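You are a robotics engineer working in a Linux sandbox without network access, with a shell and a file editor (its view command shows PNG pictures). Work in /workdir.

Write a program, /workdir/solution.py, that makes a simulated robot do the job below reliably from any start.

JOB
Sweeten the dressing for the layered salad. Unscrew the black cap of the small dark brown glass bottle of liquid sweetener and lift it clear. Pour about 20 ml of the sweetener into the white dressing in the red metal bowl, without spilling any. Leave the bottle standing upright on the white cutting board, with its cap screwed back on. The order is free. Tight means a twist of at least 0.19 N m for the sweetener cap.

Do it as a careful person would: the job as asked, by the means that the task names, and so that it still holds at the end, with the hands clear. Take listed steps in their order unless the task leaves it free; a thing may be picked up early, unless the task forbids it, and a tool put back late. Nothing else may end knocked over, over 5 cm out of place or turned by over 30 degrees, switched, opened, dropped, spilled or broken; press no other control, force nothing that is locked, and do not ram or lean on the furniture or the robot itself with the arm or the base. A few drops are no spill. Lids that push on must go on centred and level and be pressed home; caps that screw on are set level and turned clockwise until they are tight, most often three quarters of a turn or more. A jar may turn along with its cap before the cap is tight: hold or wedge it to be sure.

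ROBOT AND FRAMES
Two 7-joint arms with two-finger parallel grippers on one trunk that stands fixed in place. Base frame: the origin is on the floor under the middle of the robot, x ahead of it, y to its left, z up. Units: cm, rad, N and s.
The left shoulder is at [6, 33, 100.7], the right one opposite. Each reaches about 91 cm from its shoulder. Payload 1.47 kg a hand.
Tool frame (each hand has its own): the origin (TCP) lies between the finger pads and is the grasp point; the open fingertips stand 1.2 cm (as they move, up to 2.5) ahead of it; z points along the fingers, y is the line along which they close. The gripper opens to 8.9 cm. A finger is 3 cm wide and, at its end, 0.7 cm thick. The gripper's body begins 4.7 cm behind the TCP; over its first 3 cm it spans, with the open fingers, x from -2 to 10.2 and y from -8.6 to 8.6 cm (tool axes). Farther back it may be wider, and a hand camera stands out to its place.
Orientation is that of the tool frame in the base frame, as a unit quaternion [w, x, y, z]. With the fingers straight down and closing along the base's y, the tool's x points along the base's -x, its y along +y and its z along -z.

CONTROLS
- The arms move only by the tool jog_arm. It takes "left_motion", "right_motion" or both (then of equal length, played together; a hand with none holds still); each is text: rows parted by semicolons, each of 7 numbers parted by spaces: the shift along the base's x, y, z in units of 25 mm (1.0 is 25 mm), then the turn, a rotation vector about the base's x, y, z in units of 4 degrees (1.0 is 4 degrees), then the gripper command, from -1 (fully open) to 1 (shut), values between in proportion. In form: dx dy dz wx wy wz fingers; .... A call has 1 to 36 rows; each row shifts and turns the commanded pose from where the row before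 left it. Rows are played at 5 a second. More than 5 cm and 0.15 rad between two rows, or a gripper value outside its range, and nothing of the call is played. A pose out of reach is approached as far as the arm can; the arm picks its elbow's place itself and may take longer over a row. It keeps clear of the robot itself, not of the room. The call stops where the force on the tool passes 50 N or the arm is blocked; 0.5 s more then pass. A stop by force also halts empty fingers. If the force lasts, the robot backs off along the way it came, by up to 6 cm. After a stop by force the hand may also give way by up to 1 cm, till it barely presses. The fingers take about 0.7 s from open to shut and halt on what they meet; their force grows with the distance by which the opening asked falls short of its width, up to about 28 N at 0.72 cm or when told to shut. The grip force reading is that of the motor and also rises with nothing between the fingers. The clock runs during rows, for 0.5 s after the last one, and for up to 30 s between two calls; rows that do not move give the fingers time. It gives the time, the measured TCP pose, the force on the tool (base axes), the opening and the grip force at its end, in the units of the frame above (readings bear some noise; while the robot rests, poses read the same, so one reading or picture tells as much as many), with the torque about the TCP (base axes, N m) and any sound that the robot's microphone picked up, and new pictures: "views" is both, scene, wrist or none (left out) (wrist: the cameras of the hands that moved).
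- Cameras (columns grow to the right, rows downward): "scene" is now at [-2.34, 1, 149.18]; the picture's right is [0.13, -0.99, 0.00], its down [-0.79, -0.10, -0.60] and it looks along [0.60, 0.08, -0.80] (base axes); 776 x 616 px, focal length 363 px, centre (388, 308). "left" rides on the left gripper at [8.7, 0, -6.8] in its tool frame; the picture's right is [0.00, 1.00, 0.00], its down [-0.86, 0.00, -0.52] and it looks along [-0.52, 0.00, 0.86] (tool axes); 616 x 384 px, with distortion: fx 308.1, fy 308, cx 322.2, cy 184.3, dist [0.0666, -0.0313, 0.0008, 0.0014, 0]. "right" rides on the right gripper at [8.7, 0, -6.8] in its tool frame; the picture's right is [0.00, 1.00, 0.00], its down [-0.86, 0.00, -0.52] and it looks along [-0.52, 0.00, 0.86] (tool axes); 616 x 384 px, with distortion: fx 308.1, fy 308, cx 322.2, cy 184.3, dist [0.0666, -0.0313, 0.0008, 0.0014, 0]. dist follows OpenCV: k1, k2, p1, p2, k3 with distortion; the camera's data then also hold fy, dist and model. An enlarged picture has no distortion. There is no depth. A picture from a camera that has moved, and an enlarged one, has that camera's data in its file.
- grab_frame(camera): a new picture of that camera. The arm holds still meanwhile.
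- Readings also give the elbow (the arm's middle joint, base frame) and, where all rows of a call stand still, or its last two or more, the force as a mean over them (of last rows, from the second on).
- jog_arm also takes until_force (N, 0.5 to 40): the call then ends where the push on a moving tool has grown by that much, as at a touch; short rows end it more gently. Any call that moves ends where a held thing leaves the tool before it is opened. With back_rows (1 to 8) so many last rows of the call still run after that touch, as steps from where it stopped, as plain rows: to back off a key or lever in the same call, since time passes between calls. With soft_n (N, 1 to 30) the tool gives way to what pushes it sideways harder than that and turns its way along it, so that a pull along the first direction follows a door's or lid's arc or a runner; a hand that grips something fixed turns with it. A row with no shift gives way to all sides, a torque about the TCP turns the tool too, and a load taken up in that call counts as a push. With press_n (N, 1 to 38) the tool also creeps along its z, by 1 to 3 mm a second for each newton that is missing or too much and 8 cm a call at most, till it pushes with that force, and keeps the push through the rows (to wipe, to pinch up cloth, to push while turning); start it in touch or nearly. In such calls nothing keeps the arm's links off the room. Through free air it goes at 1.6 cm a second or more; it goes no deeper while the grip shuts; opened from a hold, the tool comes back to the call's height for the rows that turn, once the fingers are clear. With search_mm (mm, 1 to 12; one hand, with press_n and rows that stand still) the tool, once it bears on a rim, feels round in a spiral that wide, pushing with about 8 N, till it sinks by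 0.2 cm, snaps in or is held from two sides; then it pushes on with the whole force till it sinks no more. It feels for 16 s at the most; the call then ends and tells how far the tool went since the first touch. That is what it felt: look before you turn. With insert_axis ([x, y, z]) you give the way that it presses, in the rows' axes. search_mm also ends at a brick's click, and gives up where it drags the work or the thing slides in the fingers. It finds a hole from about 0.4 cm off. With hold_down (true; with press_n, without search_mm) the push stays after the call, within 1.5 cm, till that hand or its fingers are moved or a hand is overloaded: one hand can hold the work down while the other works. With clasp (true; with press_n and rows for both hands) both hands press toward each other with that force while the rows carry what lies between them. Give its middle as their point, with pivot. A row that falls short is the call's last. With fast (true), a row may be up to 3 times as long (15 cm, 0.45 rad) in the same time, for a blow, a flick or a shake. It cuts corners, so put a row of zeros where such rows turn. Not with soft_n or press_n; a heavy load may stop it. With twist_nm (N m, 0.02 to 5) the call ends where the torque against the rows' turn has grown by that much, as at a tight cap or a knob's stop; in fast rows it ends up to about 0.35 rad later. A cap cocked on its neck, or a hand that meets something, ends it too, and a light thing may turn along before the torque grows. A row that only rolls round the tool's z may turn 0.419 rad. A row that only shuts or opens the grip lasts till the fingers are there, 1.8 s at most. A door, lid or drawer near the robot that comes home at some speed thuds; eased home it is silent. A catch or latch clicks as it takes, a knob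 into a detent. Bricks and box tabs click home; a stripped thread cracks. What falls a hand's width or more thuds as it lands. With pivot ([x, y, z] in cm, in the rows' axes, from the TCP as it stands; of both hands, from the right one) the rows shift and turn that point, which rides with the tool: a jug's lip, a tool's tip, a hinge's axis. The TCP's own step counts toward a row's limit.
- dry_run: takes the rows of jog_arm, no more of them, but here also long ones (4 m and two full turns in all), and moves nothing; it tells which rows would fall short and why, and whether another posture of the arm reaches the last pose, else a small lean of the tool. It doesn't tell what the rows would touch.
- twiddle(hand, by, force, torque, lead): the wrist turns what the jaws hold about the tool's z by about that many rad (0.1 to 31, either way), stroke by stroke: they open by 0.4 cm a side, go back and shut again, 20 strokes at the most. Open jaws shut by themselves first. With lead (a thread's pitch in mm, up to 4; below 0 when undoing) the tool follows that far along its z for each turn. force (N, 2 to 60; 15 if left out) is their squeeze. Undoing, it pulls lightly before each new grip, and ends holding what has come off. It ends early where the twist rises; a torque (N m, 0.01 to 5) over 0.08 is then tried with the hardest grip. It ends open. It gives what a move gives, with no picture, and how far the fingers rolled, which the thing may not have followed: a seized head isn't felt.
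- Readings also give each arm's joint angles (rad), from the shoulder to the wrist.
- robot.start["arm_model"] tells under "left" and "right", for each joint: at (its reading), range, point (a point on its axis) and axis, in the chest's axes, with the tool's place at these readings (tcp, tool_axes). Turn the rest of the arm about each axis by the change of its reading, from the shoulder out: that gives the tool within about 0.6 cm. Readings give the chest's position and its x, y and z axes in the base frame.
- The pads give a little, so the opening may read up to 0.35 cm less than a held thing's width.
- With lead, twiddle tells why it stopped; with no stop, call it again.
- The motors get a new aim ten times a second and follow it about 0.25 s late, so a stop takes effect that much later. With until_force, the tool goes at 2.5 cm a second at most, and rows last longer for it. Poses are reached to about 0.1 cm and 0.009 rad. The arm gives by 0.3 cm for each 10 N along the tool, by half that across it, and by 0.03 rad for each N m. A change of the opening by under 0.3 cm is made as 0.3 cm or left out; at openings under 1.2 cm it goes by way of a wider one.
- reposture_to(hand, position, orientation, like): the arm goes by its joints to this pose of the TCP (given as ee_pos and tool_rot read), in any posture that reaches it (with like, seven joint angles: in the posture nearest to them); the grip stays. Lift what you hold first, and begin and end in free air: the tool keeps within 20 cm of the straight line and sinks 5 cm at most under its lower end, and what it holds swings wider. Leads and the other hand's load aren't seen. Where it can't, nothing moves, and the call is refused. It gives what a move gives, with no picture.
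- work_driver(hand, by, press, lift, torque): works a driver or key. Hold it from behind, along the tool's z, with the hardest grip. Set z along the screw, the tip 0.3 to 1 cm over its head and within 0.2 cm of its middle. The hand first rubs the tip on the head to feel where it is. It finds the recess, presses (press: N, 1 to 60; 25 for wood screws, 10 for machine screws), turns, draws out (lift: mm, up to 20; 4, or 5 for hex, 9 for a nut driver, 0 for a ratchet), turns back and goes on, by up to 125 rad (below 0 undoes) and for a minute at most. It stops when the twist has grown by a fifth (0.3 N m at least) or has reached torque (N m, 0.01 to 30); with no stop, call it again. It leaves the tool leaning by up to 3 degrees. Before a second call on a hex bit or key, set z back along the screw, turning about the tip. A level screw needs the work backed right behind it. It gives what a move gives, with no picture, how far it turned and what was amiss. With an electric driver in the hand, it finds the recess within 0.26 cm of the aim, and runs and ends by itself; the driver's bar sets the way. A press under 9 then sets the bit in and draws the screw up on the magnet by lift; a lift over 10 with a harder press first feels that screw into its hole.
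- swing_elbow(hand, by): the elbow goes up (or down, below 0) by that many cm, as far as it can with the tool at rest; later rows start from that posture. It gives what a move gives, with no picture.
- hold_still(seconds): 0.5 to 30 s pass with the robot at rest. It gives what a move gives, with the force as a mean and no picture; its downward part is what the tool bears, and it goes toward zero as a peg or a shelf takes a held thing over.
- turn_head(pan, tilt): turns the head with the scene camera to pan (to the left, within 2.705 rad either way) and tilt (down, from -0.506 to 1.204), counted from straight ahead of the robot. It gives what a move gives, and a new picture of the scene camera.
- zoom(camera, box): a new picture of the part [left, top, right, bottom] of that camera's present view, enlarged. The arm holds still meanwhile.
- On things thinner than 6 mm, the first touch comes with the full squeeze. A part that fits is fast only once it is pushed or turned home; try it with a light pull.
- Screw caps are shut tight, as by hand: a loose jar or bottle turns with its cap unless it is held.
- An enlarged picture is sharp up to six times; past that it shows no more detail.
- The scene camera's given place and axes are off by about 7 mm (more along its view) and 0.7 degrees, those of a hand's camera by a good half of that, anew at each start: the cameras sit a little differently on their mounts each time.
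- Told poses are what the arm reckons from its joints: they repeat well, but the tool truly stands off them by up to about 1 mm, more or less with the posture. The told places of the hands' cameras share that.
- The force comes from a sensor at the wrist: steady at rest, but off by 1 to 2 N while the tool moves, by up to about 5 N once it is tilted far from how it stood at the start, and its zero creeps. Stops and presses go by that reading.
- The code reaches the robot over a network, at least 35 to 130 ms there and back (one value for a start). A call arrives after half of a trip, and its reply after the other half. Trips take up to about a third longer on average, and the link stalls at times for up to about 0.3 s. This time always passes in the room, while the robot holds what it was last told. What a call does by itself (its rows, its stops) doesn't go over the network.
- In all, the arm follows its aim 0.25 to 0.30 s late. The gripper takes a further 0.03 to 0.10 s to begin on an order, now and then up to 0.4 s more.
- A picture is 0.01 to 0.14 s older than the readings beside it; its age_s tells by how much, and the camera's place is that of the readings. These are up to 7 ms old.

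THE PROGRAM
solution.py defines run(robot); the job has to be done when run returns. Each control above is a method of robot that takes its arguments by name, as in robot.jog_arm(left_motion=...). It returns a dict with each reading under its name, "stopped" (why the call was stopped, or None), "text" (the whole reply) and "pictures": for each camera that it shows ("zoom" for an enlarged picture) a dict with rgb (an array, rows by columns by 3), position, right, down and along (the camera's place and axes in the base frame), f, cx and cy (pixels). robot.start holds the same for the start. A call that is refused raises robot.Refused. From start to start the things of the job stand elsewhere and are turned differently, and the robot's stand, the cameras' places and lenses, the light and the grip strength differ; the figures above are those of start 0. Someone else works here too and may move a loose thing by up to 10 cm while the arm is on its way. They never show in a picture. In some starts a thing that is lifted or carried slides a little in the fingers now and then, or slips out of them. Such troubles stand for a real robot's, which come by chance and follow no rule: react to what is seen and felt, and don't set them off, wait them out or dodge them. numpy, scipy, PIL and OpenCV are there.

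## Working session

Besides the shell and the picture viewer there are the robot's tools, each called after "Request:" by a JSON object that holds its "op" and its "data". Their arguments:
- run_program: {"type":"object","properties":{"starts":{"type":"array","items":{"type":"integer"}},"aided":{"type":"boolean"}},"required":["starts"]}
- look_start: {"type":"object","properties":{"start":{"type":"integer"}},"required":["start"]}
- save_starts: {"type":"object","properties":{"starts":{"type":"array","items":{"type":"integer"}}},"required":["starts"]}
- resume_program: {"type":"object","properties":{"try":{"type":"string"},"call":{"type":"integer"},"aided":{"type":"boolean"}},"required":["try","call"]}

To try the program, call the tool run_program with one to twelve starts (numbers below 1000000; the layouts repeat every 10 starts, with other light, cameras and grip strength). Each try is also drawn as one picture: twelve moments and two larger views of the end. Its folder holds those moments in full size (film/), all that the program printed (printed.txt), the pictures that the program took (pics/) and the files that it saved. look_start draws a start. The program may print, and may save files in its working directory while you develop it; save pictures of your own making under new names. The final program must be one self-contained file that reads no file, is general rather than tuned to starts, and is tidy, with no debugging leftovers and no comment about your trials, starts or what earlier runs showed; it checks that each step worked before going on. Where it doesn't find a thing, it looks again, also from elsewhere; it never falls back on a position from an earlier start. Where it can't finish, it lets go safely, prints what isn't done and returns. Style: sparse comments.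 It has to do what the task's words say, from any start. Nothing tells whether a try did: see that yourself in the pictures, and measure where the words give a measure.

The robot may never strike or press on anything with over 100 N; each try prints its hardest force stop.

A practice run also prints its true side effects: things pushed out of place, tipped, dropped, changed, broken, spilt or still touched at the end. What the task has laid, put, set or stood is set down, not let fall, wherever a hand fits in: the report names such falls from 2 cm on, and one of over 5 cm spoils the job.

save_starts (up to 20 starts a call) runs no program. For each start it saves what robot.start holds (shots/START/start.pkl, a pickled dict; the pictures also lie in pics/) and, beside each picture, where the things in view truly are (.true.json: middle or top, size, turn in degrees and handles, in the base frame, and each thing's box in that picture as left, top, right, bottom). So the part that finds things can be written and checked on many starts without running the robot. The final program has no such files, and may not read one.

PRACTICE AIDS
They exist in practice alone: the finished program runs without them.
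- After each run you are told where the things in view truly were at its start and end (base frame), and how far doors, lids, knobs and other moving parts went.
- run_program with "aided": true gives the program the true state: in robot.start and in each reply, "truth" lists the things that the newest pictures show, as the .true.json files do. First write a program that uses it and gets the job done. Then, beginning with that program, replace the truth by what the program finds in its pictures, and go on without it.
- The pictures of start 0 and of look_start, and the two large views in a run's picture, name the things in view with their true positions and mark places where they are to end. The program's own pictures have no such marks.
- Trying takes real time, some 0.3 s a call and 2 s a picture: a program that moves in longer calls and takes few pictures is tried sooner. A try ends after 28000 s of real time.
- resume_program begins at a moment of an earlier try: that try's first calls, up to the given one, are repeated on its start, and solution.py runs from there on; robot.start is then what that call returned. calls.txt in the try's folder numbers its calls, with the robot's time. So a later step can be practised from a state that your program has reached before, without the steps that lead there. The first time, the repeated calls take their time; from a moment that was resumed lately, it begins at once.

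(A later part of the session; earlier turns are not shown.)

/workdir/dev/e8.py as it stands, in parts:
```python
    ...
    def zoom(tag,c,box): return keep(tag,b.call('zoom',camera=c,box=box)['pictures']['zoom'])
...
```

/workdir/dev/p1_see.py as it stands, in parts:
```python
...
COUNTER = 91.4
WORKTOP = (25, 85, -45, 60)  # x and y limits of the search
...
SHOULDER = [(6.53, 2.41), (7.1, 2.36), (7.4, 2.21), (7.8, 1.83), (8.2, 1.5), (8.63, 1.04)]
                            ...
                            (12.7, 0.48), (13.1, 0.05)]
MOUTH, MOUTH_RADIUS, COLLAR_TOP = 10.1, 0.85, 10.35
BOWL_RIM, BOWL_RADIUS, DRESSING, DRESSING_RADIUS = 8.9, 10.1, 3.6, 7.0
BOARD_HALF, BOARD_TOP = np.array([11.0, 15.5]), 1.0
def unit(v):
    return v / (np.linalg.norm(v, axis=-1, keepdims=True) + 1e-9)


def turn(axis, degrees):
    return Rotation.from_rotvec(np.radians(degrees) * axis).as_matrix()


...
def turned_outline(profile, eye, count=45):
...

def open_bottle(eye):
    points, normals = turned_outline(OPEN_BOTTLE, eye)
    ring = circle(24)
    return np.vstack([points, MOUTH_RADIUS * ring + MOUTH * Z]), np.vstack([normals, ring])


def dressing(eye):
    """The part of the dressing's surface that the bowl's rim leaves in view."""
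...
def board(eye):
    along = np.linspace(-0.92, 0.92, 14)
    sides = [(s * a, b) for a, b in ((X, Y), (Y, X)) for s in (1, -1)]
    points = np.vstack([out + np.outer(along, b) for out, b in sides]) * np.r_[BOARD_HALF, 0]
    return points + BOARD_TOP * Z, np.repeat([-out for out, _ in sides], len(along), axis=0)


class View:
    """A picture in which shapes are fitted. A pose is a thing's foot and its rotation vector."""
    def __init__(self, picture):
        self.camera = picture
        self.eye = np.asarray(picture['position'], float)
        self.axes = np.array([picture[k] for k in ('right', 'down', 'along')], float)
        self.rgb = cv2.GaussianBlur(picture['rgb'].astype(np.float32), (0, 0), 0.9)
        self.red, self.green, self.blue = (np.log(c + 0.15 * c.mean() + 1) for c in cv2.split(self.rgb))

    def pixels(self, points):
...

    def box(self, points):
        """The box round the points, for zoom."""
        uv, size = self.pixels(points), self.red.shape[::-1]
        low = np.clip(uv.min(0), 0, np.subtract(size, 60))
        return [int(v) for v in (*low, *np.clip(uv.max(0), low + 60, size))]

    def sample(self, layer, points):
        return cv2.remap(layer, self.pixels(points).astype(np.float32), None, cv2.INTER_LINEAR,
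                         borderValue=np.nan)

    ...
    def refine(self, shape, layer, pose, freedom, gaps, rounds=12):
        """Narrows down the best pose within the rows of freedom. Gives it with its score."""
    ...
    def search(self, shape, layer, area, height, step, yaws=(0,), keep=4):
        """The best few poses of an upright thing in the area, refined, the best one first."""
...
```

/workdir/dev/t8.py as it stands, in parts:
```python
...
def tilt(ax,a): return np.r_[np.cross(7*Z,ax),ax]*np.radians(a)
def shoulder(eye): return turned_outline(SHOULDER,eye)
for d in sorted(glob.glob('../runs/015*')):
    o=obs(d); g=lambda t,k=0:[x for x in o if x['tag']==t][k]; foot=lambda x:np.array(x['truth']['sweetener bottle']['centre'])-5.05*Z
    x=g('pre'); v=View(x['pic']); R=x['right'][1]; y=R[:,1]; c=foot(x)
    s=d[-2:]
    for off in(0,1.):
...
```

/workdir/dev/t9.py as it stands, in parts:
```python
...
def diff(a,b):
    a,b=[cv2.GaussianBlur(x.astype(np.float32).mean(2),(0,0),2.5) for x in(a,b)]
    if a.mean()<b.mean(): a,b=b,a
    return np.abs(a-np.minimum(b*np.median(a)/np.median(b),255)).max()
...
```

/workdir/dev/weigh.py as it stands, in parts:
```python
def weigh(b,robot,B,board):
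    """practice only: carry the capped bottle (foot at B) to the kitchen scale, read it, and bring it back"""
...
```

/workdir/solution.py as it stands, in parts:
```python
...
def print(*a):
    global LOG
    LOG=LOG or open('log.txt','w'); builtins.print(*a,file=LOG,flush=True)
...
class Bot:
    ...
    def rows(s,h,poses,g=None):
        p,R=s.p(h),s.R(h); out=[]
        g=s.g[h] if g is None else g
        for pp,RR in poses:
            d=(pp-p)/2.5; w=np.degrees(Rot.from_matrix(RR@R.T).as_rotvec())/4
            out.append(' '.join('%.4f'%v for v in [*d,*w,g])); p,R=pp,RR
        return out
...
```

```bash
cd /workdir/dev; python - <<'E'
s=open('p1_see.py').read()
s=s.replace("""        self.rgb = cv2.GaussianBlur(picture['rgb'].astype(np.float32), (0, 0), 0.9)
        self.red, self.green, self.blue = (np.log(c + 0.15 * c.mean() + 1) for c in cv2.split(self.rgb))
""","""        rgb = cv2.GaussianBlur(picture['rgb'].astype(np.float32), (0, 0), 0.9)
        self.red, self.green, self.blue = (np.log(c + 0.15 * c.mean() + 1) for c in cv2.split(rgb))
""")
a=s.index("    def box(self, points):"); b=s.index("    def sample(self")
s=s[:a]+s[b:]
s=s.replace('''def open_bottle(eye):''','''def shoulder(eye):
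    return turned_outline(SHOULDER, eye)


def open_bottle(eye):''')
s=s.replace("MOUTH, MOUTH_RADIUS, COLLAR_TOP = 10.1, 0.85, 10.35","MOUTH, MOUTH_RADIUS = 10.1, 0.85")
open('p1_see.py','w').write(s)
E
cat > p2_job.py <<'E'


def around(foot):
    return foot[0] - 15, foot[0] + 15, foot[1] - 15, foot[1] + 15


def apart(a, b):
    return np.hypot(a[0] - b[0], a[1] - b[1])


def spot_bottle(view):
    pose, score = view.search(capped_bottle, view.red, WORKTOP, COUNTER + 0.5, 0.5, keep=6)[0]
    return pose if score > 0.68 else None


def spot_board(view):
    pose, score = view.search(board, view.blue, WORKTOP, COUNTER, 2, range(0, 180, 10))[0]
    return pose if score > 0.76 else None


def spot_bowl(view, area=WORKTOP):
    """A smooth white surface in a bowl that is red outside but not inside."""
    for pose, score in view.search(dressing, view.blue, area, COUNTER, 1.25, keep=8):
        foot = pose[:3]
        edge = dressing(view.eye - foot)[0]
        rings = foot + edge.mean(0) + np.multiply.outer([0.2, 0.45, 0.7], edge - edge.mean(0))
        rough = np.median(np.nan_to_num(np.abs(np.diff(view.sample(view.blue, rings))), nan=1))
        toward = unit((view.eye - foot) * [1, 1, 0])
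        wall = np.multiply.outer([9.6, 9.2], [turn(Z, a) @ toward for a in range(-40, 41, 10)])
        outside, inside = (np.median(view.sample(view.red - view.green, foot + s * wall + 6.5 * Z))
                           for s in (1, -1))
        if score > 0.6 and rough < 0.025 and outside - inside > 0.3:
            return pose
    return None


class Trouble(Exception):
    """A step did not work."""


def downward(heading, lean=0):
    """Tool axes with the fingers down, leaning out toward the heading."""
    return turn(Z, heading) @ turn(Y, -lean) @ np.diag([-1.0, 1, -1])


def level(heading, rise=5):
    """Tool axes with the fingers along the heading and the camera on top."""
    return turn(Z, heading) @ turn(Y, -rise) @ np.column_stack([Z, -Y, X])


def rotation_between(old, new):
    return Rotation.from_matrix(new @ old.T).as_rotvec(degrees=True)


class Hand:
    def __init__(self, robot, readings, name):
        self.robot, self.readings, self.name = robot, readings, name
        self.opening = 8.9

    @property
    def position(self):
        return np.array(self.readings[self.name + '_ee_pos'], float)

    @property
    def axes(self):
        return Rotation.from_quat(np.roll(self.readings[self.name + '_tool_rot'], -1)).as_matrix()

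    @property
    def wrist(self):
        return np.degrees(self.readings[self.name + '_joint angles'][6])

    def holds(self, width):
        return self.opening == 0 and abs(self.readings[self.name + '_width'] - width) < 0.4

    def picture(self):
        return self.robot.grab_frame(camera=self.name)['pictures'][self.name]

    def call(self, control, **arguments):
        reply = control(**arguments)
        self.readings.update(reply)
        return reply

    def play(self, count, shift=np.zeros(3), rotation=np.zeros(3), **options):
        """Makes a shift and a rotation in so many rows. Tells whether it was stopped."""
        row = ' '.join(f'{v:.5f}' for v in (*shift / 2.5 / count, *rotation / 4 / count,
                                            1 - 2 * self.opening / 8.9))
        for done in range(0, count, 36):
            motion = {self.name + '_motion': '; '.join([row] * min(36, count - done))}
            if self.call(self.robot.jog_arm, **motion, **options)['stopped']:
                return True
        return False

    def head_for(self, position, axes, step, spin, **options):
        shift, rotation = position - self.position, rotation_between(self.axes, axes)
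        count = int(max(np.linalg.norm(shift) / step, np.linalg.norm(rotation) / spin)) + 1
        return self.play(count, shift, rotation, **options)

    def move(self, position, axes, step=2.5, spin=6):
        for _ in range(2):
            if self.head_for(position, axes, step, spin):
                raise Trouble(f'the {self.name} arm met something')
            if (np.linalg.norm(position - self.position) < 0.5
                    and np.linalg.norm(rotation_between(self.axes, axes)) < 2):
                return
        raise Trouble(f'the {self.name} hand does not reach {np.round(position)}')

    def feel(self, position, axes, force, step):
        """Moves till the hand touches something. Tells whether it did."""
        return self.head_for(position, axes, step, 2, until_force=force)

    def fingers(self, opening):
        self.opening = opening
        self.play(5)

    def reposture(self, position, axes, like):
        quaternion = np.roll(Rotation.from_matrix(axes).as_quat(), 1)
        self.call(self.robot.reposture_to, hand=self.name, position=position.tolist(),
                  orientation=quaternion.tolist(), like=like)


LEFT_PARK = np.array([29.0, 42, 121]), downward(-20)
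RIGHT_PARK = np.array([29.0, -42, 121]), downward(20)
LEFT_LOOKOUTS = [(np.array([38.0, y, 124]), downward(-20)) for y in (25, 0)] + [LEFT_PARK]
RIGHT_READY = np.array([38.0, -14, 116]), level(30, -5)
RIGHT_READY_JOINTS = [0.5, -0.1, 0.2, 2.9, 0, -1.3, 0]
LEFT_SHOULDER, RIGHT_SHOULDER = (6, 33), (6, -33)

# Where both hands work on the bottle, they close at right angles, so that each centres it one way.
MEETING = np.array([42.0, 8, 104])
ON_BODY, ON_CAP = level(48), downward(48 - 90)
AHEAD, ACROSS = turn(Z, 48)[:, :2].T
BODY_WIDTH, CAP_WIDTH, CAP_FREE = 4.78, 2.72, 4.5
BODY_GRIP, CAP_GRIP, COLLAR_TOUCH = 3.5, 11.4, 12.8  # heights of a TCP over the bottle's foot
CAP_TURN, CAP_TORQUE, PITCH_MM = 4.0, 0.32, 3  # least rad from the thread's start to tight; N m

# The tilt at which the flow begins, and how much more of it then lets out 20 ml
DOSE = (60, 68, 74, 82, 90), (13.2, 8.4, 6.5, 6.5, 7.4)
MOUTH_BOX = [110, 20, 400, 200]  # in the right hand's picture


def cap_grip(foot, axes):
    return foot + (CAP_GRIP - 1.3) * Z - 1.3 * axes[:, 2]


class Job:
    def __init__(self, robot):
        readings = dict(robot.start)
        self.robot = robot
        self.left, self.right = Hand(robot, readings, 'left'), Hand(robot, readings, 'right')
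        self.cap_is_off = False

    def find(self, name, spot, hand, lookouts):
        """Looks with the head and with a hand, which goes from one lookout to the next."""
        for lookout in [None] + lookouts:
            if lookout:
                hand.move(*lookout)
            for pan in (0, -0.3, 0.3, None):
                picture = (hand.picture() if pan is None
                           else self.robot.turn_head(pan=pan, tilt=0.8)['pictures']['scene'])
                pose = spot(View(picture))
                if pose is not None:
                    return pose
        raise Trouble(f'the {name} was not found')

    def find_bottle(self):
        return self.find('bottle', spot_bottle, self.left, LEFT_LOOKOUTS)[:3]

    def find_board(self):
        self.board = self.find('cutting board', spot_board, self.left, LEFT_LOOKOUTS)
        return self.board[:3] + BOARD_TOP * Z

    def survey(self):
        self.left.move(*LEFT_PARK, step=4.5)
        self.right.move(*RIGHT_PARK, step=4.5)
        self.find_board()
        self.bowl = self.find('bowl', spot_bowl, self.left, LEFT_LOOKOUTS)[:3]

    def grounded(self, foot):
        """The place on the counter or the board under the foot."""
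        offset = Rotation.from_rotvec(-self.board[3:]).apply(foot - self.board[:3])
        return np.r_[foot[:2], COUNTER + BOARD_TOP * all(np.abs(offset[:2]) < BOARD_HALF)]

    def close_look(self, foot):
        view = View(self.left.picture())
        pose = view.search(capped_bottle, view.red, around(foot), foot[2], 0.4, keep=3)[0][0]
        pose, score = view.refine(capped_bottle, view.red, pose, 0.4 * np.eye(6)[:3], (0.3, 0.07))
        return self.grounded(pose[:3]) if score > 0.5 else None

    def reach_for_cap(self, foot):
        """Brings the open left fingers round the cap's collar. Tells whether that worked."""
        left = self.left
        left.opening = 6
        axes = downward(48 - 90, 25 if apart(foot, LEFT_SHOULDER) > 48 else 0)
        for back in (15, 6, 6, 6):
            left.move(cap_grip(foot, axes) - back * axes[:, 2], axes, step=3)
            aim, foot = foot, self.close_look(foot)
            if foot is None:
                return False
            if back == 6 and apart(aim, foot) < 1:
                break
        left.move(cap_grip(foot, axes) - 6 * axes[:, 2], axes)
        if left.feel(cap_grip(foot, axes), axes, 5, 0.5):
            return False
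        seen = self.close_look(foot)
        return seen is not None and apart(seen, foot) < 1.3

    def pick(self):
        left = self.left
        for _ in range(4):
            if self.reach_for_cap(self.grounded(self.find_bottle())):
                left.fingers(0)
                if left.holds(CAP_WIDTH):
                    left.move(left.position + 3 * Z, left.axes, step=1)
                if left.holds(CAP_WIDTH):
                    return
            self.withdraw_left()
        raise Trouble('the bottle could not be picked up')

    def withdraw_left(self):
        left = self.left
        left.fingers(5)
        left.move(left.position + 8 * Z, left.axes, step=2)
        left.move(*LEFT_PARK)

    def pass_to_right(self):
        left, right = self.left, self.right
        left.move(cap_grip(MEETING, left.axes), left.axes, step=2)
        right.reposture(*RIGHT_READY, RIGHT_READY_JOINTS)
        grip = MEETING + BODY_GRIP * Z - 0.3 * AHEAD
        right.move(grip - 9 * ON_BODY[:, 2], ON_BODY)
        view = View(right.picture())
        pose, score = view.refine(shoulder, view.red, np.r_[MEETING, 0, 0, 0],
                                  np.c_[[ACROSS, 0.4 * Z], np.zeros((2, 3))], (0.5, 0.1))
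        if score > 0.4:
            grip += 0.65 * ACROSS * ((pose[:3] - MEETING) @ ACROSS)
        right.move(grip - 6 * ON_BODY[:, 2], ON_BODY)
        if left.holds(CAP_WIDTH) and not right.feel(grip, ON_BODY, 5, 0.5):
            right.fingers(0)
        if not right.holds(BODY_WIDTH):
            self.withdraw_right()
            raise Trouble('the right hand did not get hold of the bottle')
        left.fingers(CAP_FREE)
        self.hold = right.position
        self.foot = MEETING + ACROSS * ((self.hold - MEETING) @ ACROSS)

    def withdraw_right(self):
        right = self.right
        right.fingers(8.9)
        right.move(right.position - 9 * right.axes[:, 2], right.axes)
        right.move(*RIGHT_READY)

    def take_collar(self):
        """Feels the collar's top with the left fingertips, then grips it. Gives the TCP's height."""
        left = self.left
        left.fingers(CAP_FREE)
        left.move(self.foot + (COLLAR_TOUCH + 1.7) * Z, ON_CAP, step=1.5)
        left.fingers(1.9)
        if not left.feel(self.foot + (COLLAR_TOUCH - 1.5) * Z, ON_CAP, 4, 0.15):
            raise Trouble('the cap was not felt on the bottle')
        grip = np.r_[self.foot[:2], left.position[2] - COLLAR_TOUCH + CAP_GRIP]
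        left.move(left.position + 0.4 * Z, ON_CAP)
        left.fingers(CAP_FREE)
        left.move(grip, ON_CAP, step=0.5)
        left.fingers(0)
        if not left.holds(CAP_WIDTH):
            raise Trouble('the left hand did not get hold of the cap')
        return grip[2]

    def unwind(self, wrist):
        """Turns the left hand back the way it came, to where its wrist had that angle."""
        left = self.left
        left.move(left.position, turn(Z, (wrist - left.wrist) / 2) @ left.axes, spin=8)
        left.move(left.position, ON_CAP, spin=8)

    def unscrew(self):
        left = self.left
        wrist = left.wrist
        for _ in range(3):
            reply = left.call(self.robot.twiddle, hand='left', by=-10, force=28, lead=-PITCH_MM)
            if 'come off' in (reply['stopped'] or ''):
                break
        else:
            left.fingers(CAP_FREE)
            self.unwind(wrist)
            raise Trouble('the cap does not come off')
        self.cap_is_off = True
        left.move(self.foot + (CAP_GRIP + 10) * Z, left.axes, step=1)
        self.unwind(wrist)

    def held_bottle(self, picture, guess):
        """The open bottle's pose, as it would be with the right hand where it first took it."""
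        view = View({**self.hold_camera, 'rgb': picture['rgb']})
        tilts = [np.radians(2) * np.r_[np.cross(7 * Z, axis), axis] for axis in (X, Y)]
        freedom = np.vstack([0.5 * np.eye(6)[:3], tilts])
        fits = [view.refine(open_bottle, view.red, guess - np.r_[slide * Z, 0, 0, 0], freedom, (0.4, 0.04), 24)
                for slide in (0, 1)]
        pose, score = max(fits, key=lambda fit: fit[1])
        return pose if score > 0.5 else None

    def open(self):
        self.survey()
        self.pick()
        self.pass_to_right()
        self.foot[2] = self.take_collar() - CAP_GRIP
        self.unscrew()
        self.hold_camera = self.right.picture()
        self.first_seen = self.held_bottle(self.hold_camera, np.r_[self.foot, 0, 0, 0])
        if not (self.left.holds(CAP_WIDTH) and self.right.holds(BODY_WIDTH)):
            raise Trouble('the cap or the bottle has left the hand')

    def pouring(self, tilt):
        """The right hand's pose with the bottle rolled by that much, its mouth over the bowl."""
        outward = np.degrees(np.arctan2(*(self.bowl[:2] - RIGHT_SHOULDER)[::-1]))
        for heading in outward + np.arange(0, 60, 3):
            ahead, aside = turn(Z, heading)[:, :2].T
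            position = self.bowl - 7.9 * aside - 0.3 * ahead
            if apart(position - 24.5 * ahead, RIGHT_SHOULDER) > 31:  # the arm folds no tighter
                break
        height = BOWL_RIM + np.interp(tilt, (0, 45, 66), (15.7, 11, 9.3))
        return position + height * Z, turn(ahead, -tilt) @ level(heading)

    def tilt(self):
        return np.degrees(np.arccos(np.clip(self.right.axes[2] @ ON_BODY[2], -1, 1)))

    def tilt_to(self, tilt, spin):
        self.right.move(*self.pouring(tilt), spin=spin)
        if not self.right.holds(BODY_WIDTH):
            raise Trouble('the bottle has left the hand')

    def aim_at_bowl(self):
        """Brings the bottle, half tilted, to where the bowl is now."""
        aside = [(self.hold + [3, -14, 12], ON_BODY), (self.hold + [0, -30, 16], level(20))]
        for _ in range(4):
            self.tilt_to(45, 5)
            aim, self.bowl = self.bowl, self.find('bowl', spot_bowl, self.right, aside)[:3]
            if apart(aim, self.bowl) < 2:
                return
        raise Trouble('the bowl does not stay in its place')

    def bowl_score(self):
        view = View(self.robot.grab_frame(camera='scene')['pictures']['scene'])
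        return view.score(dressing, view.blue, np.r_[self.bowl, 0, 0, 0][None], 0.7)[0]

    def flows(self):
        """Falling drops make two pictures of the bottle's mouth differ."""
        a, b = (self.robot.zoom(camera='right', box=MOUTH_BOX)['pictures']['zoom']['rgb'].astype(np.float32)
                for _ in range(2))
        gain = np.sqrt(a.mean() / b.mean())
        change = (np.minimum(a / gain, 200) - np.minimum(b * gain, 200)).mean(2)
        return np.abs(cv2.GaussianBlur(change, (0, 0), 2.5)).max() > 50

    def tilt_till_it_flows(self):
        self.aim_at_bowl()
        self.tilt_to(58, 3)
        dry, clear = self.tilt(), self.bowl_score()
        for tilt in np.r_[60:72:2, 72:94:0.8]:
            if self.bowl_score() < clear - 0.3:
                self.aim_at_bowl()
                self.tilt_to(dry, 3)
                clear = self.bowl_score()
            self.tilt_to(tilt, 1)
            if self.flows() and self.flows():
                return (dry + self.tilt()) / 2
            dry, clear = self.tilt(), self.bowl_score()
        raise Trouble('no sweetener was seen to flow')

    def pour(self):
        right = self.right
        if not (self.cap_is_off and right.holds(BODY_WIDTH)):
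            raise Trouble('there is no open bottle in the hand')
        way = [(self.hold + shift, ON_BODY) for shift in ([0, 0, 0], [2, -10, 0], [3, -14, 9])]
        for pose in way[1:]:
            right.move(*pose, step=2)
        try:
            self.tilt_to(0, 5)
            onset = self.tilt_till_it_flows()
            goal = onset + np.interp(onset, *DOSE)
            self.tilt_to(goal - 0.5, 0.5)
            if self.tilt() < goal - 0.15:
                ahead = unit(np.cross(right.axes @ ON_BODY[2], Z))
                right.play(2, rotation=ahead * (self.tilt() - goal))
            right.call(self.robot.hold_still, seconds=5)
        finally:
            if self.tilt() > 10:
                right.move(*self.pouring(45), spin=5)
                right.move(*self.pouring(0), spin=5)
            for pose in way[::-1]:
                right.move(*pose, step=2)

    def undo_slide(self):
        """Brings the bottle's mouth back under the cap, however it has slid in the fingers."""
        right = self.right
        position, rotation = self.hold, np.eye(3)
        now = None if self.first_seen is None else self.held_bottle(right.picture(), self.first_seen)
        if now is not None:
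            before, after = (pose[:3] + Rotation.from_rotvec(pose[3:]).apply(MOUTH * Z)
                             for pose in (self.first_seen, now))
            lean = np.degrees((now - self.first_seen)[3:] @ ACROSS)
            rotation = turn(ACROSS, -lean * (abs(lean) > 1))
            position = before + rotation @ (self.hold - after)
        for _ in range(2):
            right.move(position, rotation @ ON_BODY, step=0.5, spin=1)

    def seat_cap(self):
        """Lowers the dropper into the bottle till the cap rests on its thread."""
        left = self.left
        seat = self.foot + (CAP_GRIP + 0.3) * Z
        left.move(np.r_[seat[:2], left.position[2]], ON_CAP)
        left.feel(seat - Z, ON_CAP, 3, 0.25)
        for _ in range(4):
            if left.position[2] > seat[2] + 0.35:
                left.play(3, press_n=5, search_mm=7)
            if left.position[2] < seat[2] + 1.6 and self.take_collar() < seat[2] + 0.4:
                return True
        return False

    def tighten(self):
        """Tight is a cap that has gone its whole way and then resists twice at the same place."""
        left = self.left
        wrist, rolled = left.wrist, 0
        for _ in range(4):
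            reply = left.call(self.robot.twiddle, hand='left', by=9, force=28, lead=PITCH_MM,
                              torque=CAP_TORQUE)
            left.opening = CAP_FREE
            self.unwind(wrist)
            left.move(np.r_[self.foot[:2], left.position[2]], ON_CAP)
            left.fingers(0)
            rolled += reply['fingers rolled']
            if 'twist' in (reply['stopped'] or '') and reply['fingers rolled'] < 0.6:
                return rolled > CAP_TURN
        return False

    def close(self):
        if not self.cap_is_off:
            return
        for _ in range(3):
            if not (self.left.holds(CAP_WIDTH) and self.right.holds(BODY_WIDTH)):
                raise Trouble('the cap or the bottle has left the hand')
            self.undo_slide()
            if not self.seat_cap():
                self.left.move(self.foot + (CAP_GRIP + 10) * Z, ON_CAP, step=1)
            elif self.tighten():
                self.cap_is_off = False
                return
            else:
                self.unscrew()
        raise Trouble('the cap does not go on')

    def pass_to_left(self):
        left = self.left
        grip = np.r_[self.foot[:2], self.take_collar()]
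        if not left.feel(grip + Z, ON_CAP, 5, 0.15):
            self.cap_is_off = True
            raise Trouble('the cap does not bear the bottle')
        left.move(grip, ON_CAP)
        self.withdraw_right()

    def set_down(self):
        left = self.left
        axes = left.axes
        for _ in range(4):
            place = cap_grip(self.find_board(), axes)
            if apart(place, left.position) < 1.5 and left.position[2] < place[2] + 5:
                break
            left.move(np.r_[place[:2], max(left.position[2] - 4, place[2] + 4)], axes, step=2)
            left.move(place + 4 * Z, axes, step=2)
        for _ in range(2):
            left.feel(place - 1.5 * Z, axes, 4, 0.25)
            if left.position[2] < place[2] + 0.8:
                break
        self.withdraw_left()

    def stand(self):
        if self.right.holds(BODY_WIDTH):
            self.pass_to_left()
        for _ in range(3):
            if not self.left.holds(CAP_WIDTH):
                self.pick()
            self.set_down()
            if apart(self.find_board(), self.find_bottle()) < 5:
                return
        raise Trouble('the bottle does not stay on the board')


def run(robot):
    job = Job(robot)
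    for name, step in (('unscrewing the cap', job.open), ('pouring the sweetener', job.pour),
                       ('screwing the cap back on', job.close),
                       ('standing the bottle on the board', job.stand)):
        try:
            step()
        except (Trouble, robot.Refused) as trouble:
            print(f'Not done: {name}, as {trouble}')
E
cat > p3_debug.py <<'E'


# ---- development tail ----
import pickle, builtins, traceback, sys
np.set_printoptions(precision=2, suppress=True, linewidth=200)
LOG = open('log.txt', 'w')
def log(*a): builtins.print(*a, file=LOG, flush=True)
class Spy:
    def __init__(s, robot):
        s.r = robot; s.start = robot.start; s.Refused = robot.Refused; s.last = dict(robot.start); s.n = 0; s.obs = []; s.seen = {}; s.fresh = set()
        for t in robot.start.get('truth', []): s.seen[t['name']] = t
    def __getattr__(s, name):
        def call(**k):
            r = getattr(s.r, name)(**k); s.last.update(r); s.n += 1
            s.fresh = {t['name'] for t in r.get('truth', [])}
            for t in r.get('truth', []): s.seen[t['name']] = t
            f = sys._getframe(1); chain = []
            while f:
                if isinstance(f.f_locals.get('self'), Job) and f.f_code.co_name[0] != '<' and f.f_code.co_name != 'wrapped': chain.append(f.f_code.co_name)
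                f = f.f_back
            tag = chain[0] if chain else ''
            if r.get('stopped'): log('   stop', s.n, tag, name, r['stopped'][:70], r.get('fingers rolled', ''), s.last['left_ee_pos'], s.last['left_force'])
            if 'sound' in r.get('text', '').lower() or 'hear' in r.get('text', '').lower(): log('SOUND', s.n, r['text'][-200:])
            for c, p in (r.get('pictures') or {}).items():
                q = dict(p); q['png'] = cv2.imencode('.png', q.pop('rgb'))[1]
                s.obs.append(dict(tag=tag, n=s.n, cam=c, pic=q, truth=dict(s.seen), **{h: (s.last[h + '_ee_pos'], s.last[h + '_tool_rot'], s.last[h + '_width']) for h in ('left', 'right')}))
            return r
        return call
def trace(name):
    inner = getattr(Job, name)
    def wrapped(self, *a):
        out = inner(self, *a); spy = self.robot; L = spy.last
        s = '%-18s n=%d t=%.0f -> %s' % (name, spy.n, L['time_s'], out if not isinstance(out, float) else round(out, 2))
        if name in ('flows', 'bowl_score'): s += ' tilt %.2f' % self.tilt()
        elif name in ('close_look', 'find_bottle'): s += ' true %s' % spy.seen.get('sweetener bottle', {}).get('centre')
        elif name in ('aim_at_bowl', 'survey'): s += ' bowl %s true %s' % (self.bowl, spy.seen.get('steel bowl', {}).get('centre'))
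        elif name == 'find_board': s += ' true %s' % spy.seen.get('cutting board', {}).get('centre')
        else:
            for hand, n in ((self.left, 'sweetener cap'), (self.right, 'sweetener bottle')):
                s += ' | %s %s w%.2f' % (hand.name[0], hand.position, L[hand.name + '_width'])
                t = spy.seen.get(n)
                if t: s += ' %s%s y%.0f t%s' % ('' if n in spy.fresh else '?', t['centre'], t['yaw'], t['tilt'])
        log(s); return out
    setattr(Job, name, wrapped)
for _n in ('survey find_bottle find_board close_look reach_for_cap pick pass_to_right take_collar unscrew held_bottle aim_at_bowl bowl_score flows '
           'tilt_till_it_flows pour undo_slide seat_cap tighten pass_to_left set_down').split(): trace(_n)
plain_run = run
def run(robot):
    spy = Spy(robot)
    try:
        plain_run(spy)
        if WEIGH: weigh(spy)
    except Exception as e:
        log(traceback.format_exc()); print('EXC', repr(e)[:200])
    pickle.dump(spy.obs, open('obs.pkl', 'wb'))
WEIGH = False
E
cat > mk.sh <<'E'
#!/bin/bash
cd /workdir/dev
if [ "$1" = final ]; then cat p1_see.py p2_job.py > ../solution.py; else cat p1_see.py p2_job.py p3_debug.py "$@" > ../solution.py; fi
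python -c "import ast;ast.parse(open('../solution.py').read())" && wc -l ../solution.py
E
chmod +x mk.sh; ./mk.sh; python -c "
import scipy; print(scipy.__version__)"
```

```text
706 ../solution.py
1.16.1
```

Request:
{"op": "run_program", "data": {"starts": [20,21], "aided": true}}

```text
start 20: the program ran to its end; ended at 305 s after 188 calls; force stops 0; side effects: none; picture: runs/018_start20/film.png
truly, at the start (base frame, cm): sweetener bottle middle [53.0, -2.0, 96.5], turned 0.0 degrees; steel bowl middle [64.7, -19.8, 95.8], turned 10.0 degrees; cutting board middle [46.1, 23.4, 91.9], turned 12.0 degrees; sweetener cap middle [53.0, -2.0, 99.1], turned 0.0 degrees; lettuce scrap middle [43.5, 37.0, 92.5], turned 25.0 degrees
truly, at the end (base frame, cm): sweetener bottle middle [47.6, 25.7, 97.5], turned -3.0 degrees; steel bowl middle [64.7, -19.8, 95.8], turned 10.0 degrees; cutting board middle [46.1, 23.4, 91.9], turned 12.0 degrees; sweetener cap middle [47.6, 25.7, 100.1], turned 93.0 degrees; lettuce scrap middle [43.5, 37.0, 92.5], turned 25.0 degrees; lettuce scrap middle [44.9, 54.6, 91.5], turned 50.0 degrees; lettuce scrap middle [50.0, 46.5, 91.5], turned 20.0 degrees; onion bowl middle [56.9, 52.7, 94.7], turned 0.0 degrees; lettuce scrap middle [57.0, 32.0, 91.5], turned 100.0 degrees; pea bowl middle [64.5, -39.0, 94.4], turned 0.0 degrees; lettuce scrap middle [57.7, 30.3, 91.5], turned 30.0 degrees; spoon middle [68.5, -2.5, 92.3], turned 4.0 degrees; measure drawer middle [53.0, -7.5, 75.4], slid to 0.0 (shut 0.0, open 38.0); jar lid middle [69.5, 6.0, 92.2], turned 0.0 degrees
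truly, parts that move: measure drawer slides from 0 (shut) to 380 (open) mm: 0 at the start, 0 to 0 on the way, 0 at the end; timer dial turns from 0 (shut) to 355 (open) degrees: 0 at the start, 0 to 0 on the way, 0 at the end; kitchen scale tare button slides from 0 (shut) to 2 (open) mm: -0 at the start, -0 to -0 on the way, -0 at the end; cutlery drawer slides from 0 (shut) to 380 (open) mm: 0 at the start, 0 to 0 on the way, 0 at the end; salt spout turns from 0 (shut) to 55 (open) degrees: 0 at the start, 0 to 0 on the way, 0 at the end

start 21: the program ran to its end; ended at 302 s after 218 calls; force stops 0; side effects: none; picture: runs/018_start21/film.png
truly, at the start (base frame, cm): sweetener bottle middle [53.0, 3.0, 96.5], turned 0.0 degrees; steel bowl middle [66.2, -13.0, 95.8], turned 7.0 degrees; cutting board middle [46.1, 28.4, 91.9], turned 12.0 degrees; sweetener cap middle [53.0, 3.0, 99.1], turned 0.0 degrees
truly, at the end (base frame, cm): sweetener bottle middle [46.7, 29.7, 97.5], turned -3.0 degrees; steel bowl middle [66.2, -13.0, 95.8], turned 7.0 degrees; cutting board middle [46.1, 28.4, 91.9], turned 12.0 degrees; sweetener cap middle [46.7, 29.7, 100.1], turned 91.0 degrees; lettuce scrap middle [43.5, 42.0, 92.5], turned 25.0 degrees; lettuce scrap middle [50.2, 42.0, 92.5], turned 110.0 degrees; lettuce scrap middle [50.0, 51.5, 91.5], turned 20.0 degrees; lettuce scrap middle [44.9, 59.6, 91.5], turned 50.0 degrees; pea bowl middle [64.5, -34.0, 94.4], turned 0.0 degrees; lettuce scrap middle [57.0, 37.0, 91.5], turned 100.0 degrees; lettuce scrap middle [57.7, 35.3, 91.5], turned 30.0 degrees; onion bowl middle [56.9, 57.7, 94.7], turned 0.0 degrees; spoon middle [68.5, 2.5, 92.3], turned 4.0 degrees; measure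 drawer middle [53.0, -2.5, 75.4], slid to 0.0 (shut 0.0, open 38.0)
truly, parts that move: measure drawer slides from 0 (shut) to 380 (open) mm: 0 at the start, 0 to 0 on the way, 0 at the end; timer dial turns from 0 (shut) to 355 (open) degrees: 0 at the start, 0 to 0 on the way, 0 at the end; cutlery drawer slides from 0 (shut) to 380 (open) mm: 0 at the start, 0 to 0 on the way, 0 at the end; salt spout turns from 0 (shut) to 55 (open) degrees: 0 at the start, 0 to 0 on the way, 0 at the end
```

```bash
cd /workdir; cat runs/018_start20/log.txt | cut -c1-220; cat runs/018_start20/printed.txt; echo; grep -v "bowl_score\|flows " runs/018_start21/log.txt | cut -c1-220; grep  "bowl_score\|flows " runs/018_start21/log.txt | tail -12
```

```text
find_board         n=3 t=6 -> [47.52 25.52 92.4 ] true [46.1, 23.4, 91.9]
survey             n=4 t=8 -> None bowl [ 66.53 -18.92  91.4 ] true [64.7, -19.8, 95.8]
find_bottle        n=5 t=9 -> [54.22 -0.77 91.9 ] true [53.0, -2.0, 96.5]
close_look         n=7 t=14 -> [53.6  -2.16 91.4 ] true [53.0, -2.0, 96.5]
close_look         n=9 t=16 -> [53.53 -2.1  91.4 ] true [53.0, -2.0, 96.5]
close_look         n=12 t=21 -> [53.48 -2.06 91.4 ] true [53.0, -2.0, 96.5]
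reach_for_cap      n=12 t=21 -> True | l [ 53.1   -1.78 102.65] w6.02 [53.0, -2.0, 99.1] y0 t0 | r [ 28.96 -42.   120.99] w8.90 [53.0, -2.0, 96.5] y0 t0
pick               n=14 t=25 -> None | l [ 53.06  -1.68 105.67] w2.75 [53.1, -1.8, 102.1] y0 t1 | r [ 28.97 -42.   120.99] w8.90 [53.0, -1.8, 99.5] y0 t1
pass_to_right      n=22 t=44 -> None | l [ 41.55   8.25 115.32] w4.45 [41.9, 8.0, 111.7] y-1 t1 | r [ 41.75   7.8  107.46] w4.77 [41.9, 7.9, 109.0] y-1 t1
   stop 26 take_collar jog_arm stopped in row 15 (left hand): the force on the tool changed by as muc  [42.04, 8.0, 116.81] [0.3, -0.3, 1.0]
take_collar        n=30 t=59 -> 115.41 | l [ 41.93   8.03 115.4 ] w2.75 [41.9, 7.9, 111.5] y-1 t1 | r [ 41.77   7.73 107.25] w4.77 [41.9, 7.9, 108.8] y-1 t1
   stop 31 unscrew twiddle it has come off its thread and is still held -5.428 [42.02, 8.06, 116.27] [0.3, 0.1, 0.1]
unscrew            n=34 t=90 -> None | l [ 41.9    8.06 125.44] w2.75 [41.9, 8.0, 121.4] y2 t1 | r [ 41.78   7.74 107.26] w4.77 [41.9, 7.9, 108.8] y-1 t0
held_bottle        n=35 t=90 -> [ 42.22   7.47 104.06  -0.    -0.03   0.  ] | l [ 41.9    8.06 125.44] w2.75 [41.9, 8.1, 121.4] y2 t1 | r [ 41.78   7.74 107.26] w4.77 [41.9, 7.9, 108.8] y-1 t0
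aim_at_bowl        n=40 t=101 -> None bowl [ 66.34 -19.16  91.4 ] true [64.7, -19.8, 95.8]
bowl_score         n=42 t=103 -> 0.79783183 tilt 58.03
bowl_score         n=43 t=103 -> 0.800335 tilt 58.03
flows              n=46 t=104 -> False tilt 59.85
bowl_score         n=47 t=104 -> 0.7926674 tilt 59.85
bowl_score         n=48 t=104 -> 0.7930364 tilt 59.85
flows              n=51 t=106 -> False tilt 62.22
bowl_score         n=52 t=106 -> 0.79930466 tilt 62.22
bowl_score         n=53 t=106 -> 0.79983264 tilt 62.22
flows              n=56 t=108 -> False tilt 63.79
bowl_score         n=57 t=108 -> 0.804255 tilt 63.79
bowl_score         n=58 t=108 -> 0.79905796 tilt 63.79
flows              n=61 t=110 -> False tilt 66.31
bowl_score         n=62 t=110 -> 0.7963943 tilt 66.31
bowl_score         n=63 t=110 -> 0.79484487 tilt 66.31
flows              n=66 t=111 -> False tilt 67.92
bowl_score         n=67 t=111 -> 0.7922427 tilt 67.92
bowl_score         n=68 t=111 -> 0.79569507 tilt 67.92
flows              n=71 t=113 -> False tilt 69.82
bowl_score         n=72 t=113 -> 0.79455835 tilt 69.82
bowl_score         n=73 t=113 -> 0.7950042 tilt 69.82
flows              n=76 t=115 -> False tilt 71.86
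bowl_score         n=77 t=115 -> 0.79778093 tilt 71.86
bowl_score         n=78 t=115 -> 0.7986193 tilt 71.86
flows              n=81 t=116 -> False tilt 72.67
bowl_score         n=82 t=116 -> 0.7969169 tilt 72.67
bowl_score         n=83 t=116 -> 0.7958956 tilt 72.67
flows              n=86 t=118 -> False tilt 73.81
bowl_score         n=87 t=118 -> 0.7905744 tilt 73.81
bowl_score         n=88 t=118 -> 0.792623 tilt 73.81
flows              n=91 t=120 -> False tilt 74.43
bowl_score         n=92 t=120 -> 0.7994339 tilt 74.43
bowl_score         n=93 t=120 -> 0.80260324 tilt 74.43
flows              n=96 t=121 -> False tilt 75.33
bowl_score         n=97 t=121 -> 0.7901748 tilt 75.33
bowl_score         n=98 t=121 -> 0.7932639 tilt 75.33
flows              n=101 t=123 -> False tilt 75.94
bowl_score         n=102 t=123 -> 0.7883894 tilt 75.94
bowl_score         n=103 t=123 -> 0.79260737 tilt 75.94
flows              n=106 t=124 -> False tilt 76.92
bowl_score         n=107 t=124 -> 0.7953598 tilt 76.92
bowl_score         n=108 t=124 -> 0.7954213 tilt 76.92
flows              n=111 t=125 -> False tilt 77.53
bowl_score         n=112 t=125 -> 0.79179496 tilt 77.53
bowl_score         n=113 t=125 -> 0.7894853 tilt 77.53
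flows              n=116 t=127 -> False tilt 78.42
bowl_score         n=117 t=127 -> 0.7905128 tilt 78.42
bowl_score         n=118 t=127 -> 0.7951813 tilt 78.42
flows              n=121 t=128 -> False tilt 79.04
bowl_score         n=122 t=128 -> 0.77691746 tilt 79.04
bowl_score         n=123 t=128 -> 0.7770305 tilt 79.04
flows              n=126 t=130 -> False tilt 80.34
bowl_score         n=127 t=130 -> 0.7813525 tilt 80.34
bowl_score         n=128 t=130 -> 0.7761941 tilt 80.34
flows              n=131 t=131 -> True tilt 80.74
flows              n=133 t=131 -> True tilt 80.74
tilt_till_it_flows n=133 t=131 -> 80.54 | l [ 41.91   8.04 125.44] w2.75 [41.9, 8.0, 121.4] y2 t1 | r [ 67.82 -26.9  109.56] w4.74 [67.6, -26.1, 109.7] y3 t81
pour               n=141 t=154 -> None | l [ 41.9    8.05 125.45] w2.75 [41.9, 8.0, 121.4] y2 t1 | r [ 41.69   7.75 107.4 ] w4.74 [41.6, 7.7, 108.2] y-3 t2
held_bottle        n=142 t=154 -> [ 41.72   7.09 103.3   -0.01  -0.     0.  ] | l [ 41.9    8.05 125.45] w2.75 [41.9, 8.0, 121.4] y2 t1 | r [ 41.69   7.75 107.4 ] w4.74 [41.6, 7.7, 108.2] y-3 t2
undo_slide         n=144 t=157 -> None | l [ 41.91   8.05 125.44] w2.75 [41.9, 8.0, 121.4] y2 t1 | r [ 42.02   8.23 108.24] w4.74 [42.0, 8.2, 109.0] y-3 t4
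   stop 146 seat_cap jog_arm stopped in row 36 (left hand): the force on the tool changed by as muc  [41.98, 8.03, 116.88] [0.3, -0.4, 0.9]
   stop 147 seat_cap jog_arm stopped in row 3 (left hand): it sank and bears again, or is held from  [41.77, 7.99, 115.82] [1.0, -0.4, 1.8]
   stop 151 take_collar jog_arm stopped in row 14 (left hand): the force on the tool changed by as muc  [41.94, 8.0, 116.91] [0.3, -0.1, 0.8]
take_collar        n=155 t=188 -> 115.51 | l [ 41.96   8.   115.48] w2.75 [41.9, 8.1, 111.5] y4 t2 | r [ 42.06   8.2  107.78] w4.74 [42.0, 8.2, 108.6] y-3 t2
seat_cap           n=155 t=188 -> True | l [ 41.96   8.   115.48] w2.75 [41.9, 8.1, 111.5] y4 t2 | r [ 42.06   8.2  107.78] w4.74 [42.0, 8.2, 108.6] y-3 t2
   stop 156 tighten twiddle the twist at the wrist rose to the torque asked for 4.398 [41.88, 7.99, 115.23] [0.4, -0.2, 0.1]
   stop 161 tighten twiddle the twist at the wrist rose to the torque asked for 0.017 [41.94, 8.01, 115.2] [0.5, -0.1, -0.2]
tighten            n=165 t=260 -> True | l [ 41.93   7.98 115.25] w2.75 [41.9, 8.1, 111.3] y93 t2 | r [ 42.     8.15 107.81] w4.74 [41.9, 8.1, 108.6] y-3 t2
   stop 169 take_collar jog_arm stopped in row 16 (left hand): the force on the tool changed by as muc  [41.95, 8.07, 116.48] [0.0, -0.3, 1.9]
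take_collar        n=173 t=276 -> 115.08 | l [ 41.95   7.98 115.01] w2.75 [41.9, 8.1, 111.1] y93 t1 | r [ 42.     8.16 107.71] w4.74 [42.0, 8.1, 108.5] y-3 t1
   stop 174 pass_to_left jog_arm stopped in row 5 (left hand): the force on the tool changed by as much  [41.95, 8.03, 115.24] [0.3, -0.2, -1.4]
pass_to_left       n=178 t=284 -> None | l [ 41.99   8.05 114.99] w2.75 [42.0, 8.1, 111.1] y93 t1 | r [ 37.99 -14.01 116.02] w8.90 [42.0, 8.2, 108.5] y-3 t1
find_board         n=179 t=285 -> [47.39 25.48 92.4 ] true [46.1, 23.4, 91.9]
find_board         n=182 t=290 -> [47.53 25.56 92.4 ] true [46.1, 23.4, 91.9]
   stop 183 set_down jog_arm stopped in row 19 (left hand): the force on the tool changed by as muc  [47.58, 25.55, 104.0] [0.2, -0.3, -0.5]
set_down           n=186 t=302 -> None | l [ 28.9   41.99 120.91] w4.96 [47.6, 25.7, 100.1] y93 t0 | r [ 37.99 -13.99 116.01] w8.90 [47.6, 25.7, 97.5] y-3 t0
find_board         n=187 t=303 -> [47.49 25.49 92.4 ] true [46.1, 23.4, 91.9]
find_bottle        n=188 t=305 -> [49.96 28.21 91.9 ] true [47.6, 25.7, 97.5]

find_board         n=3 t=6 -> [46.67 29.58 92.4 ] true [46.1, 28.4, 91.9]
survey             n=4 t=7 -> None bowl [ 67.06 -12.04  91.4 ] true [66.2, -13.0, 95.8]
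find_bottle        n=5 t=9 -> [53.26  3.94 91.9 ] true [53.0, 3.0, 96.5]
close_look         n=7 t=12 -> [53.28  2.63 91.4 ] true [53.0, 3.0, 96.5]
close_look         n=9 t=14 -> [53.31  2.73 91.4 ] true [53.0, 3.0, 96.5]
close_look         n=12 t=18 -> [53.31  2.77 91.4 ] true [53.0, 3.0, 96.5]
reach_for_cap      n=12 t=18 -> True | l [ 52.97   3.02 102.71] w5.99 [53.0, 3.0, 99.1] y0 t0 | r [ 29.   -41.98 120.97] w8.88 [53.0, 3.0, 96.5] y0 t0
pick               n=14 t=22 -> None | l [ 52.98   2.98 105.72] w2.77 [53.0, 2.9, 102.1] y0 t0 | r [ 29.   -41.98 120.97] w8.88 [53.0, 3.0, 99.5] y0 t0
pass_to_right      n=22 t=40 -> None | l [ 41.54   8.43 115.32] w4.44 [41.8, 8.2, 111.6] y0 t0 | r [ 41.5    8.01 107.43] w4.77 [41.8, 8.2, 109.0] y0 t0
   stop 26 take_collar jog_arm stopped in row 15 (left hand): the force on the tool changed by as muc  [41.85, 8.14, 116.78] [-0.3, 0.1, 0.8]
take_collar        n=30 t=56 -> 115.38 | l [ 41.66   8.27 115.36] w2.77 [41.8, 8.2, 111.5] y0 t0 | r [ 41.51   7.96 107.26] w4.77 [41.8, 8.2, 108.8] y0 t0
   stop 31 unscrew twiddle it has come off its thread and is still held -5.428 [41.74, 8.35, 116.21] [0.0, 0.3, -0.1]
unscrew            n=34 t=88 -> None | l [ 41.73   8.27 125.39] w2.77 [41.8, 8.2, 121.5] y1 t0 | r [ 41.51   7.96 107.27] w4.77 [41.8, 8.2, 108.8] y0 t0
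held_bottle        n=35 t=88 -> [ 41.25   7.73 103.69  -0.04   0.03   0.  ] | l [ 41.73   8.27 125.39] w2.77 [41.9, 8.2, 121.5] y1 t0 | r [ 41.51   7.96 107.27] w4.77 [41.8, 8.2, 108.8] y0 t0
aim_at_bowl        n=40 t=99 -> None bowl [ 66.94 -12.17  91.4 ] true [66.2, -13.0, 95.8]
pour               n=171 t=160 -> None | l [ 41.72   8.25 125.4 ] w2.77 [41.8, 8.2, 121.5] y1 t0 | r [ 41.56   7.97 107.38] w4.74 [41.7, 8.0, 108.5] y-3 t2
held_bottle        n=172 t=160 -> [ 41.29   7.91 103.17  -0.01   0.01   0.  ] | l [ 41.72   8.25 125.4 ] w2.77 [41.8, 8.2, 121.5] y1 t0 | r [ 41.56   7.97 107.38] w4.74 [41.7, 8.1, 108.5] y-3 t2
undo_slide         n=174 t=163 -> None | l [ 41.72   8.26 125.4 ] w2.77 [41.8, 8.2, 121.5] y1 t0 | r [ 41.51   8.02 107.96] w4.74 [41.7, 8.1, 109.1] y-3 t0
   stop 177 seat_cap jog_arm stopped in row 4 (left hand): the force on the tool changed by as much  [41.68, 8.19, 115.94] [-0.3, 0.1, -0.7]
   stop 181 take_collar jog_arm stopped in row 12 (left hand): the force on the tool changed by as muc  [41.76, 8.24, 117.18] [0.1, 0.1, 0.5]
take_collar        n=185 t=187 -> 115.78 | l [ 41.68   8.23 115.74] w2.77 [41.8, 8.1, 111.8] y1 t0 | r [ 41.57   7.98 107.76] w4.74 [41.8, 8.1, 108.9] y-3 t0
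seat_cap           n=185 t=187 -> True | l [ 41.68   8.23 115.74] w2.77 [41.8, 8.1, 111.8] y1 t0 | r [ 41.57   7.98 107.76] w4.74 [41.8, 8.1, 108.9] y-3 t0
   stop 186 tighten twiddle the twist at the wrist rose to the torque asked for 4.503 [41.77, 8.08, 115.41] [-0.4, 0.0, -0.2]
   stop 191 tighten twiddle the twist at the wrist rose to the torque asked for 0.017 [41.67, 8.21, 115.43] [-0.1, 0.1, -0.3]
tighten            n=195 t=259 -> True | l [ 41.71   8.24 115.5 ] w2.74 [41.8, 8.1, 111.5] y90 t1 | r [ 41.57   7.97 107.76] w4.74 [41.8, 8.1, 108.9] y-3 t1
   stop 199 take_collar jog_arm stopped in row 16 (left hand): the force on the tool changed by as muc  [41.74, 8.22, 116.69] [-0.3, 0.0, 0.5]
take_collar        n=203 t=274 -> 115.29 | l [ 41.72   8.26 115.28] w2.74 [41.8, 8.1, 111.4] y90 t1 | r [ 41.56   7.94 107.64] w4.74 [41.8, 8.1, 108.8] y-3 t1
   stop 204 pass_to_left jog_arm stopped in row 4 (left hand): the force on the tool changed by as much  [41.71, 8.28, 115.46] [-0.2, 0.4, -1.4]
pass_to_left       n=208 t=282 -> None | l [ 41.7    8.14 115.22] w2.74 [41.8, 8.0, 111.3] y91 t1 | r [ 37.98 -13.97 116.08] w8.88 [41.8, 8.0, 108.7] y-3 t1
find_board         n=209 t=283 -> [46.53 29.95 92.4 ] true [46.1, 28.4, 91.9]
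find_board         n=212 t=289 -> [46.5  29.88 92.4 ] true [46.1, 28.4, 91.9]
   stop 213 set_down jog_arm stopped in row 17 (left hand): the force on the tool changed by as muc  [46.52, 29.97, 104.02] [0.1, 0.4, 0.4]
set_down           n=216 t=299 -> None | l [ 29.03  42.01 121.01] w5.03 [46.7, 29.7, 100.1] y91 t0 | r [ 38.03 -13.95 116.06] w8.88 [46.7, 29.7, 97.5] y-3 t0
find_board         n=217 t=300 -> [46.62 30.12 92.4 ] true [46.1, 28.4, 91.9]
find_bottle        n=218 t=302 -> [47.92 31.52 91.9 ] true [46.7, 29.7, 97.5]
flows              n=146 t=133 -> False tilt 83.02
bowl_score         n=147 t=133 -> 0.9004968 tilt 83.02
bowl_score         n=148 t=133 -> 0.9010954 tilt 83.02
flows              n=151 t=134 -> False tilt 84.15
bowl_score         n=152 t=134 -> 0.8992029 tilt 84.15
bowl_score         n=153 t=134 -> 0.89403456 tilt 84.15
flows              n=156 t=136 -> False tilt 84.63
bowl_score         n=157 t=136 -> 0.89761114 tilt 84.63
bowl_score         n=158 t=136 -> 0.896615 tilt 84.63
flows              n=161 t=137 -> True tilt 85.63
flows              n=163 t=137 -> True tilt 85.63
tilt_till_it_flows n=163 t=137 -> 85.13 | l [ 41.74   8.27 125.4 ] w2.77 [41.8, 8.2, 121.5] y1 t0 | r [ 69.21 -19.75 109.63] w4.77 [69.0, -18.2, 109.8] y14 t86
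```

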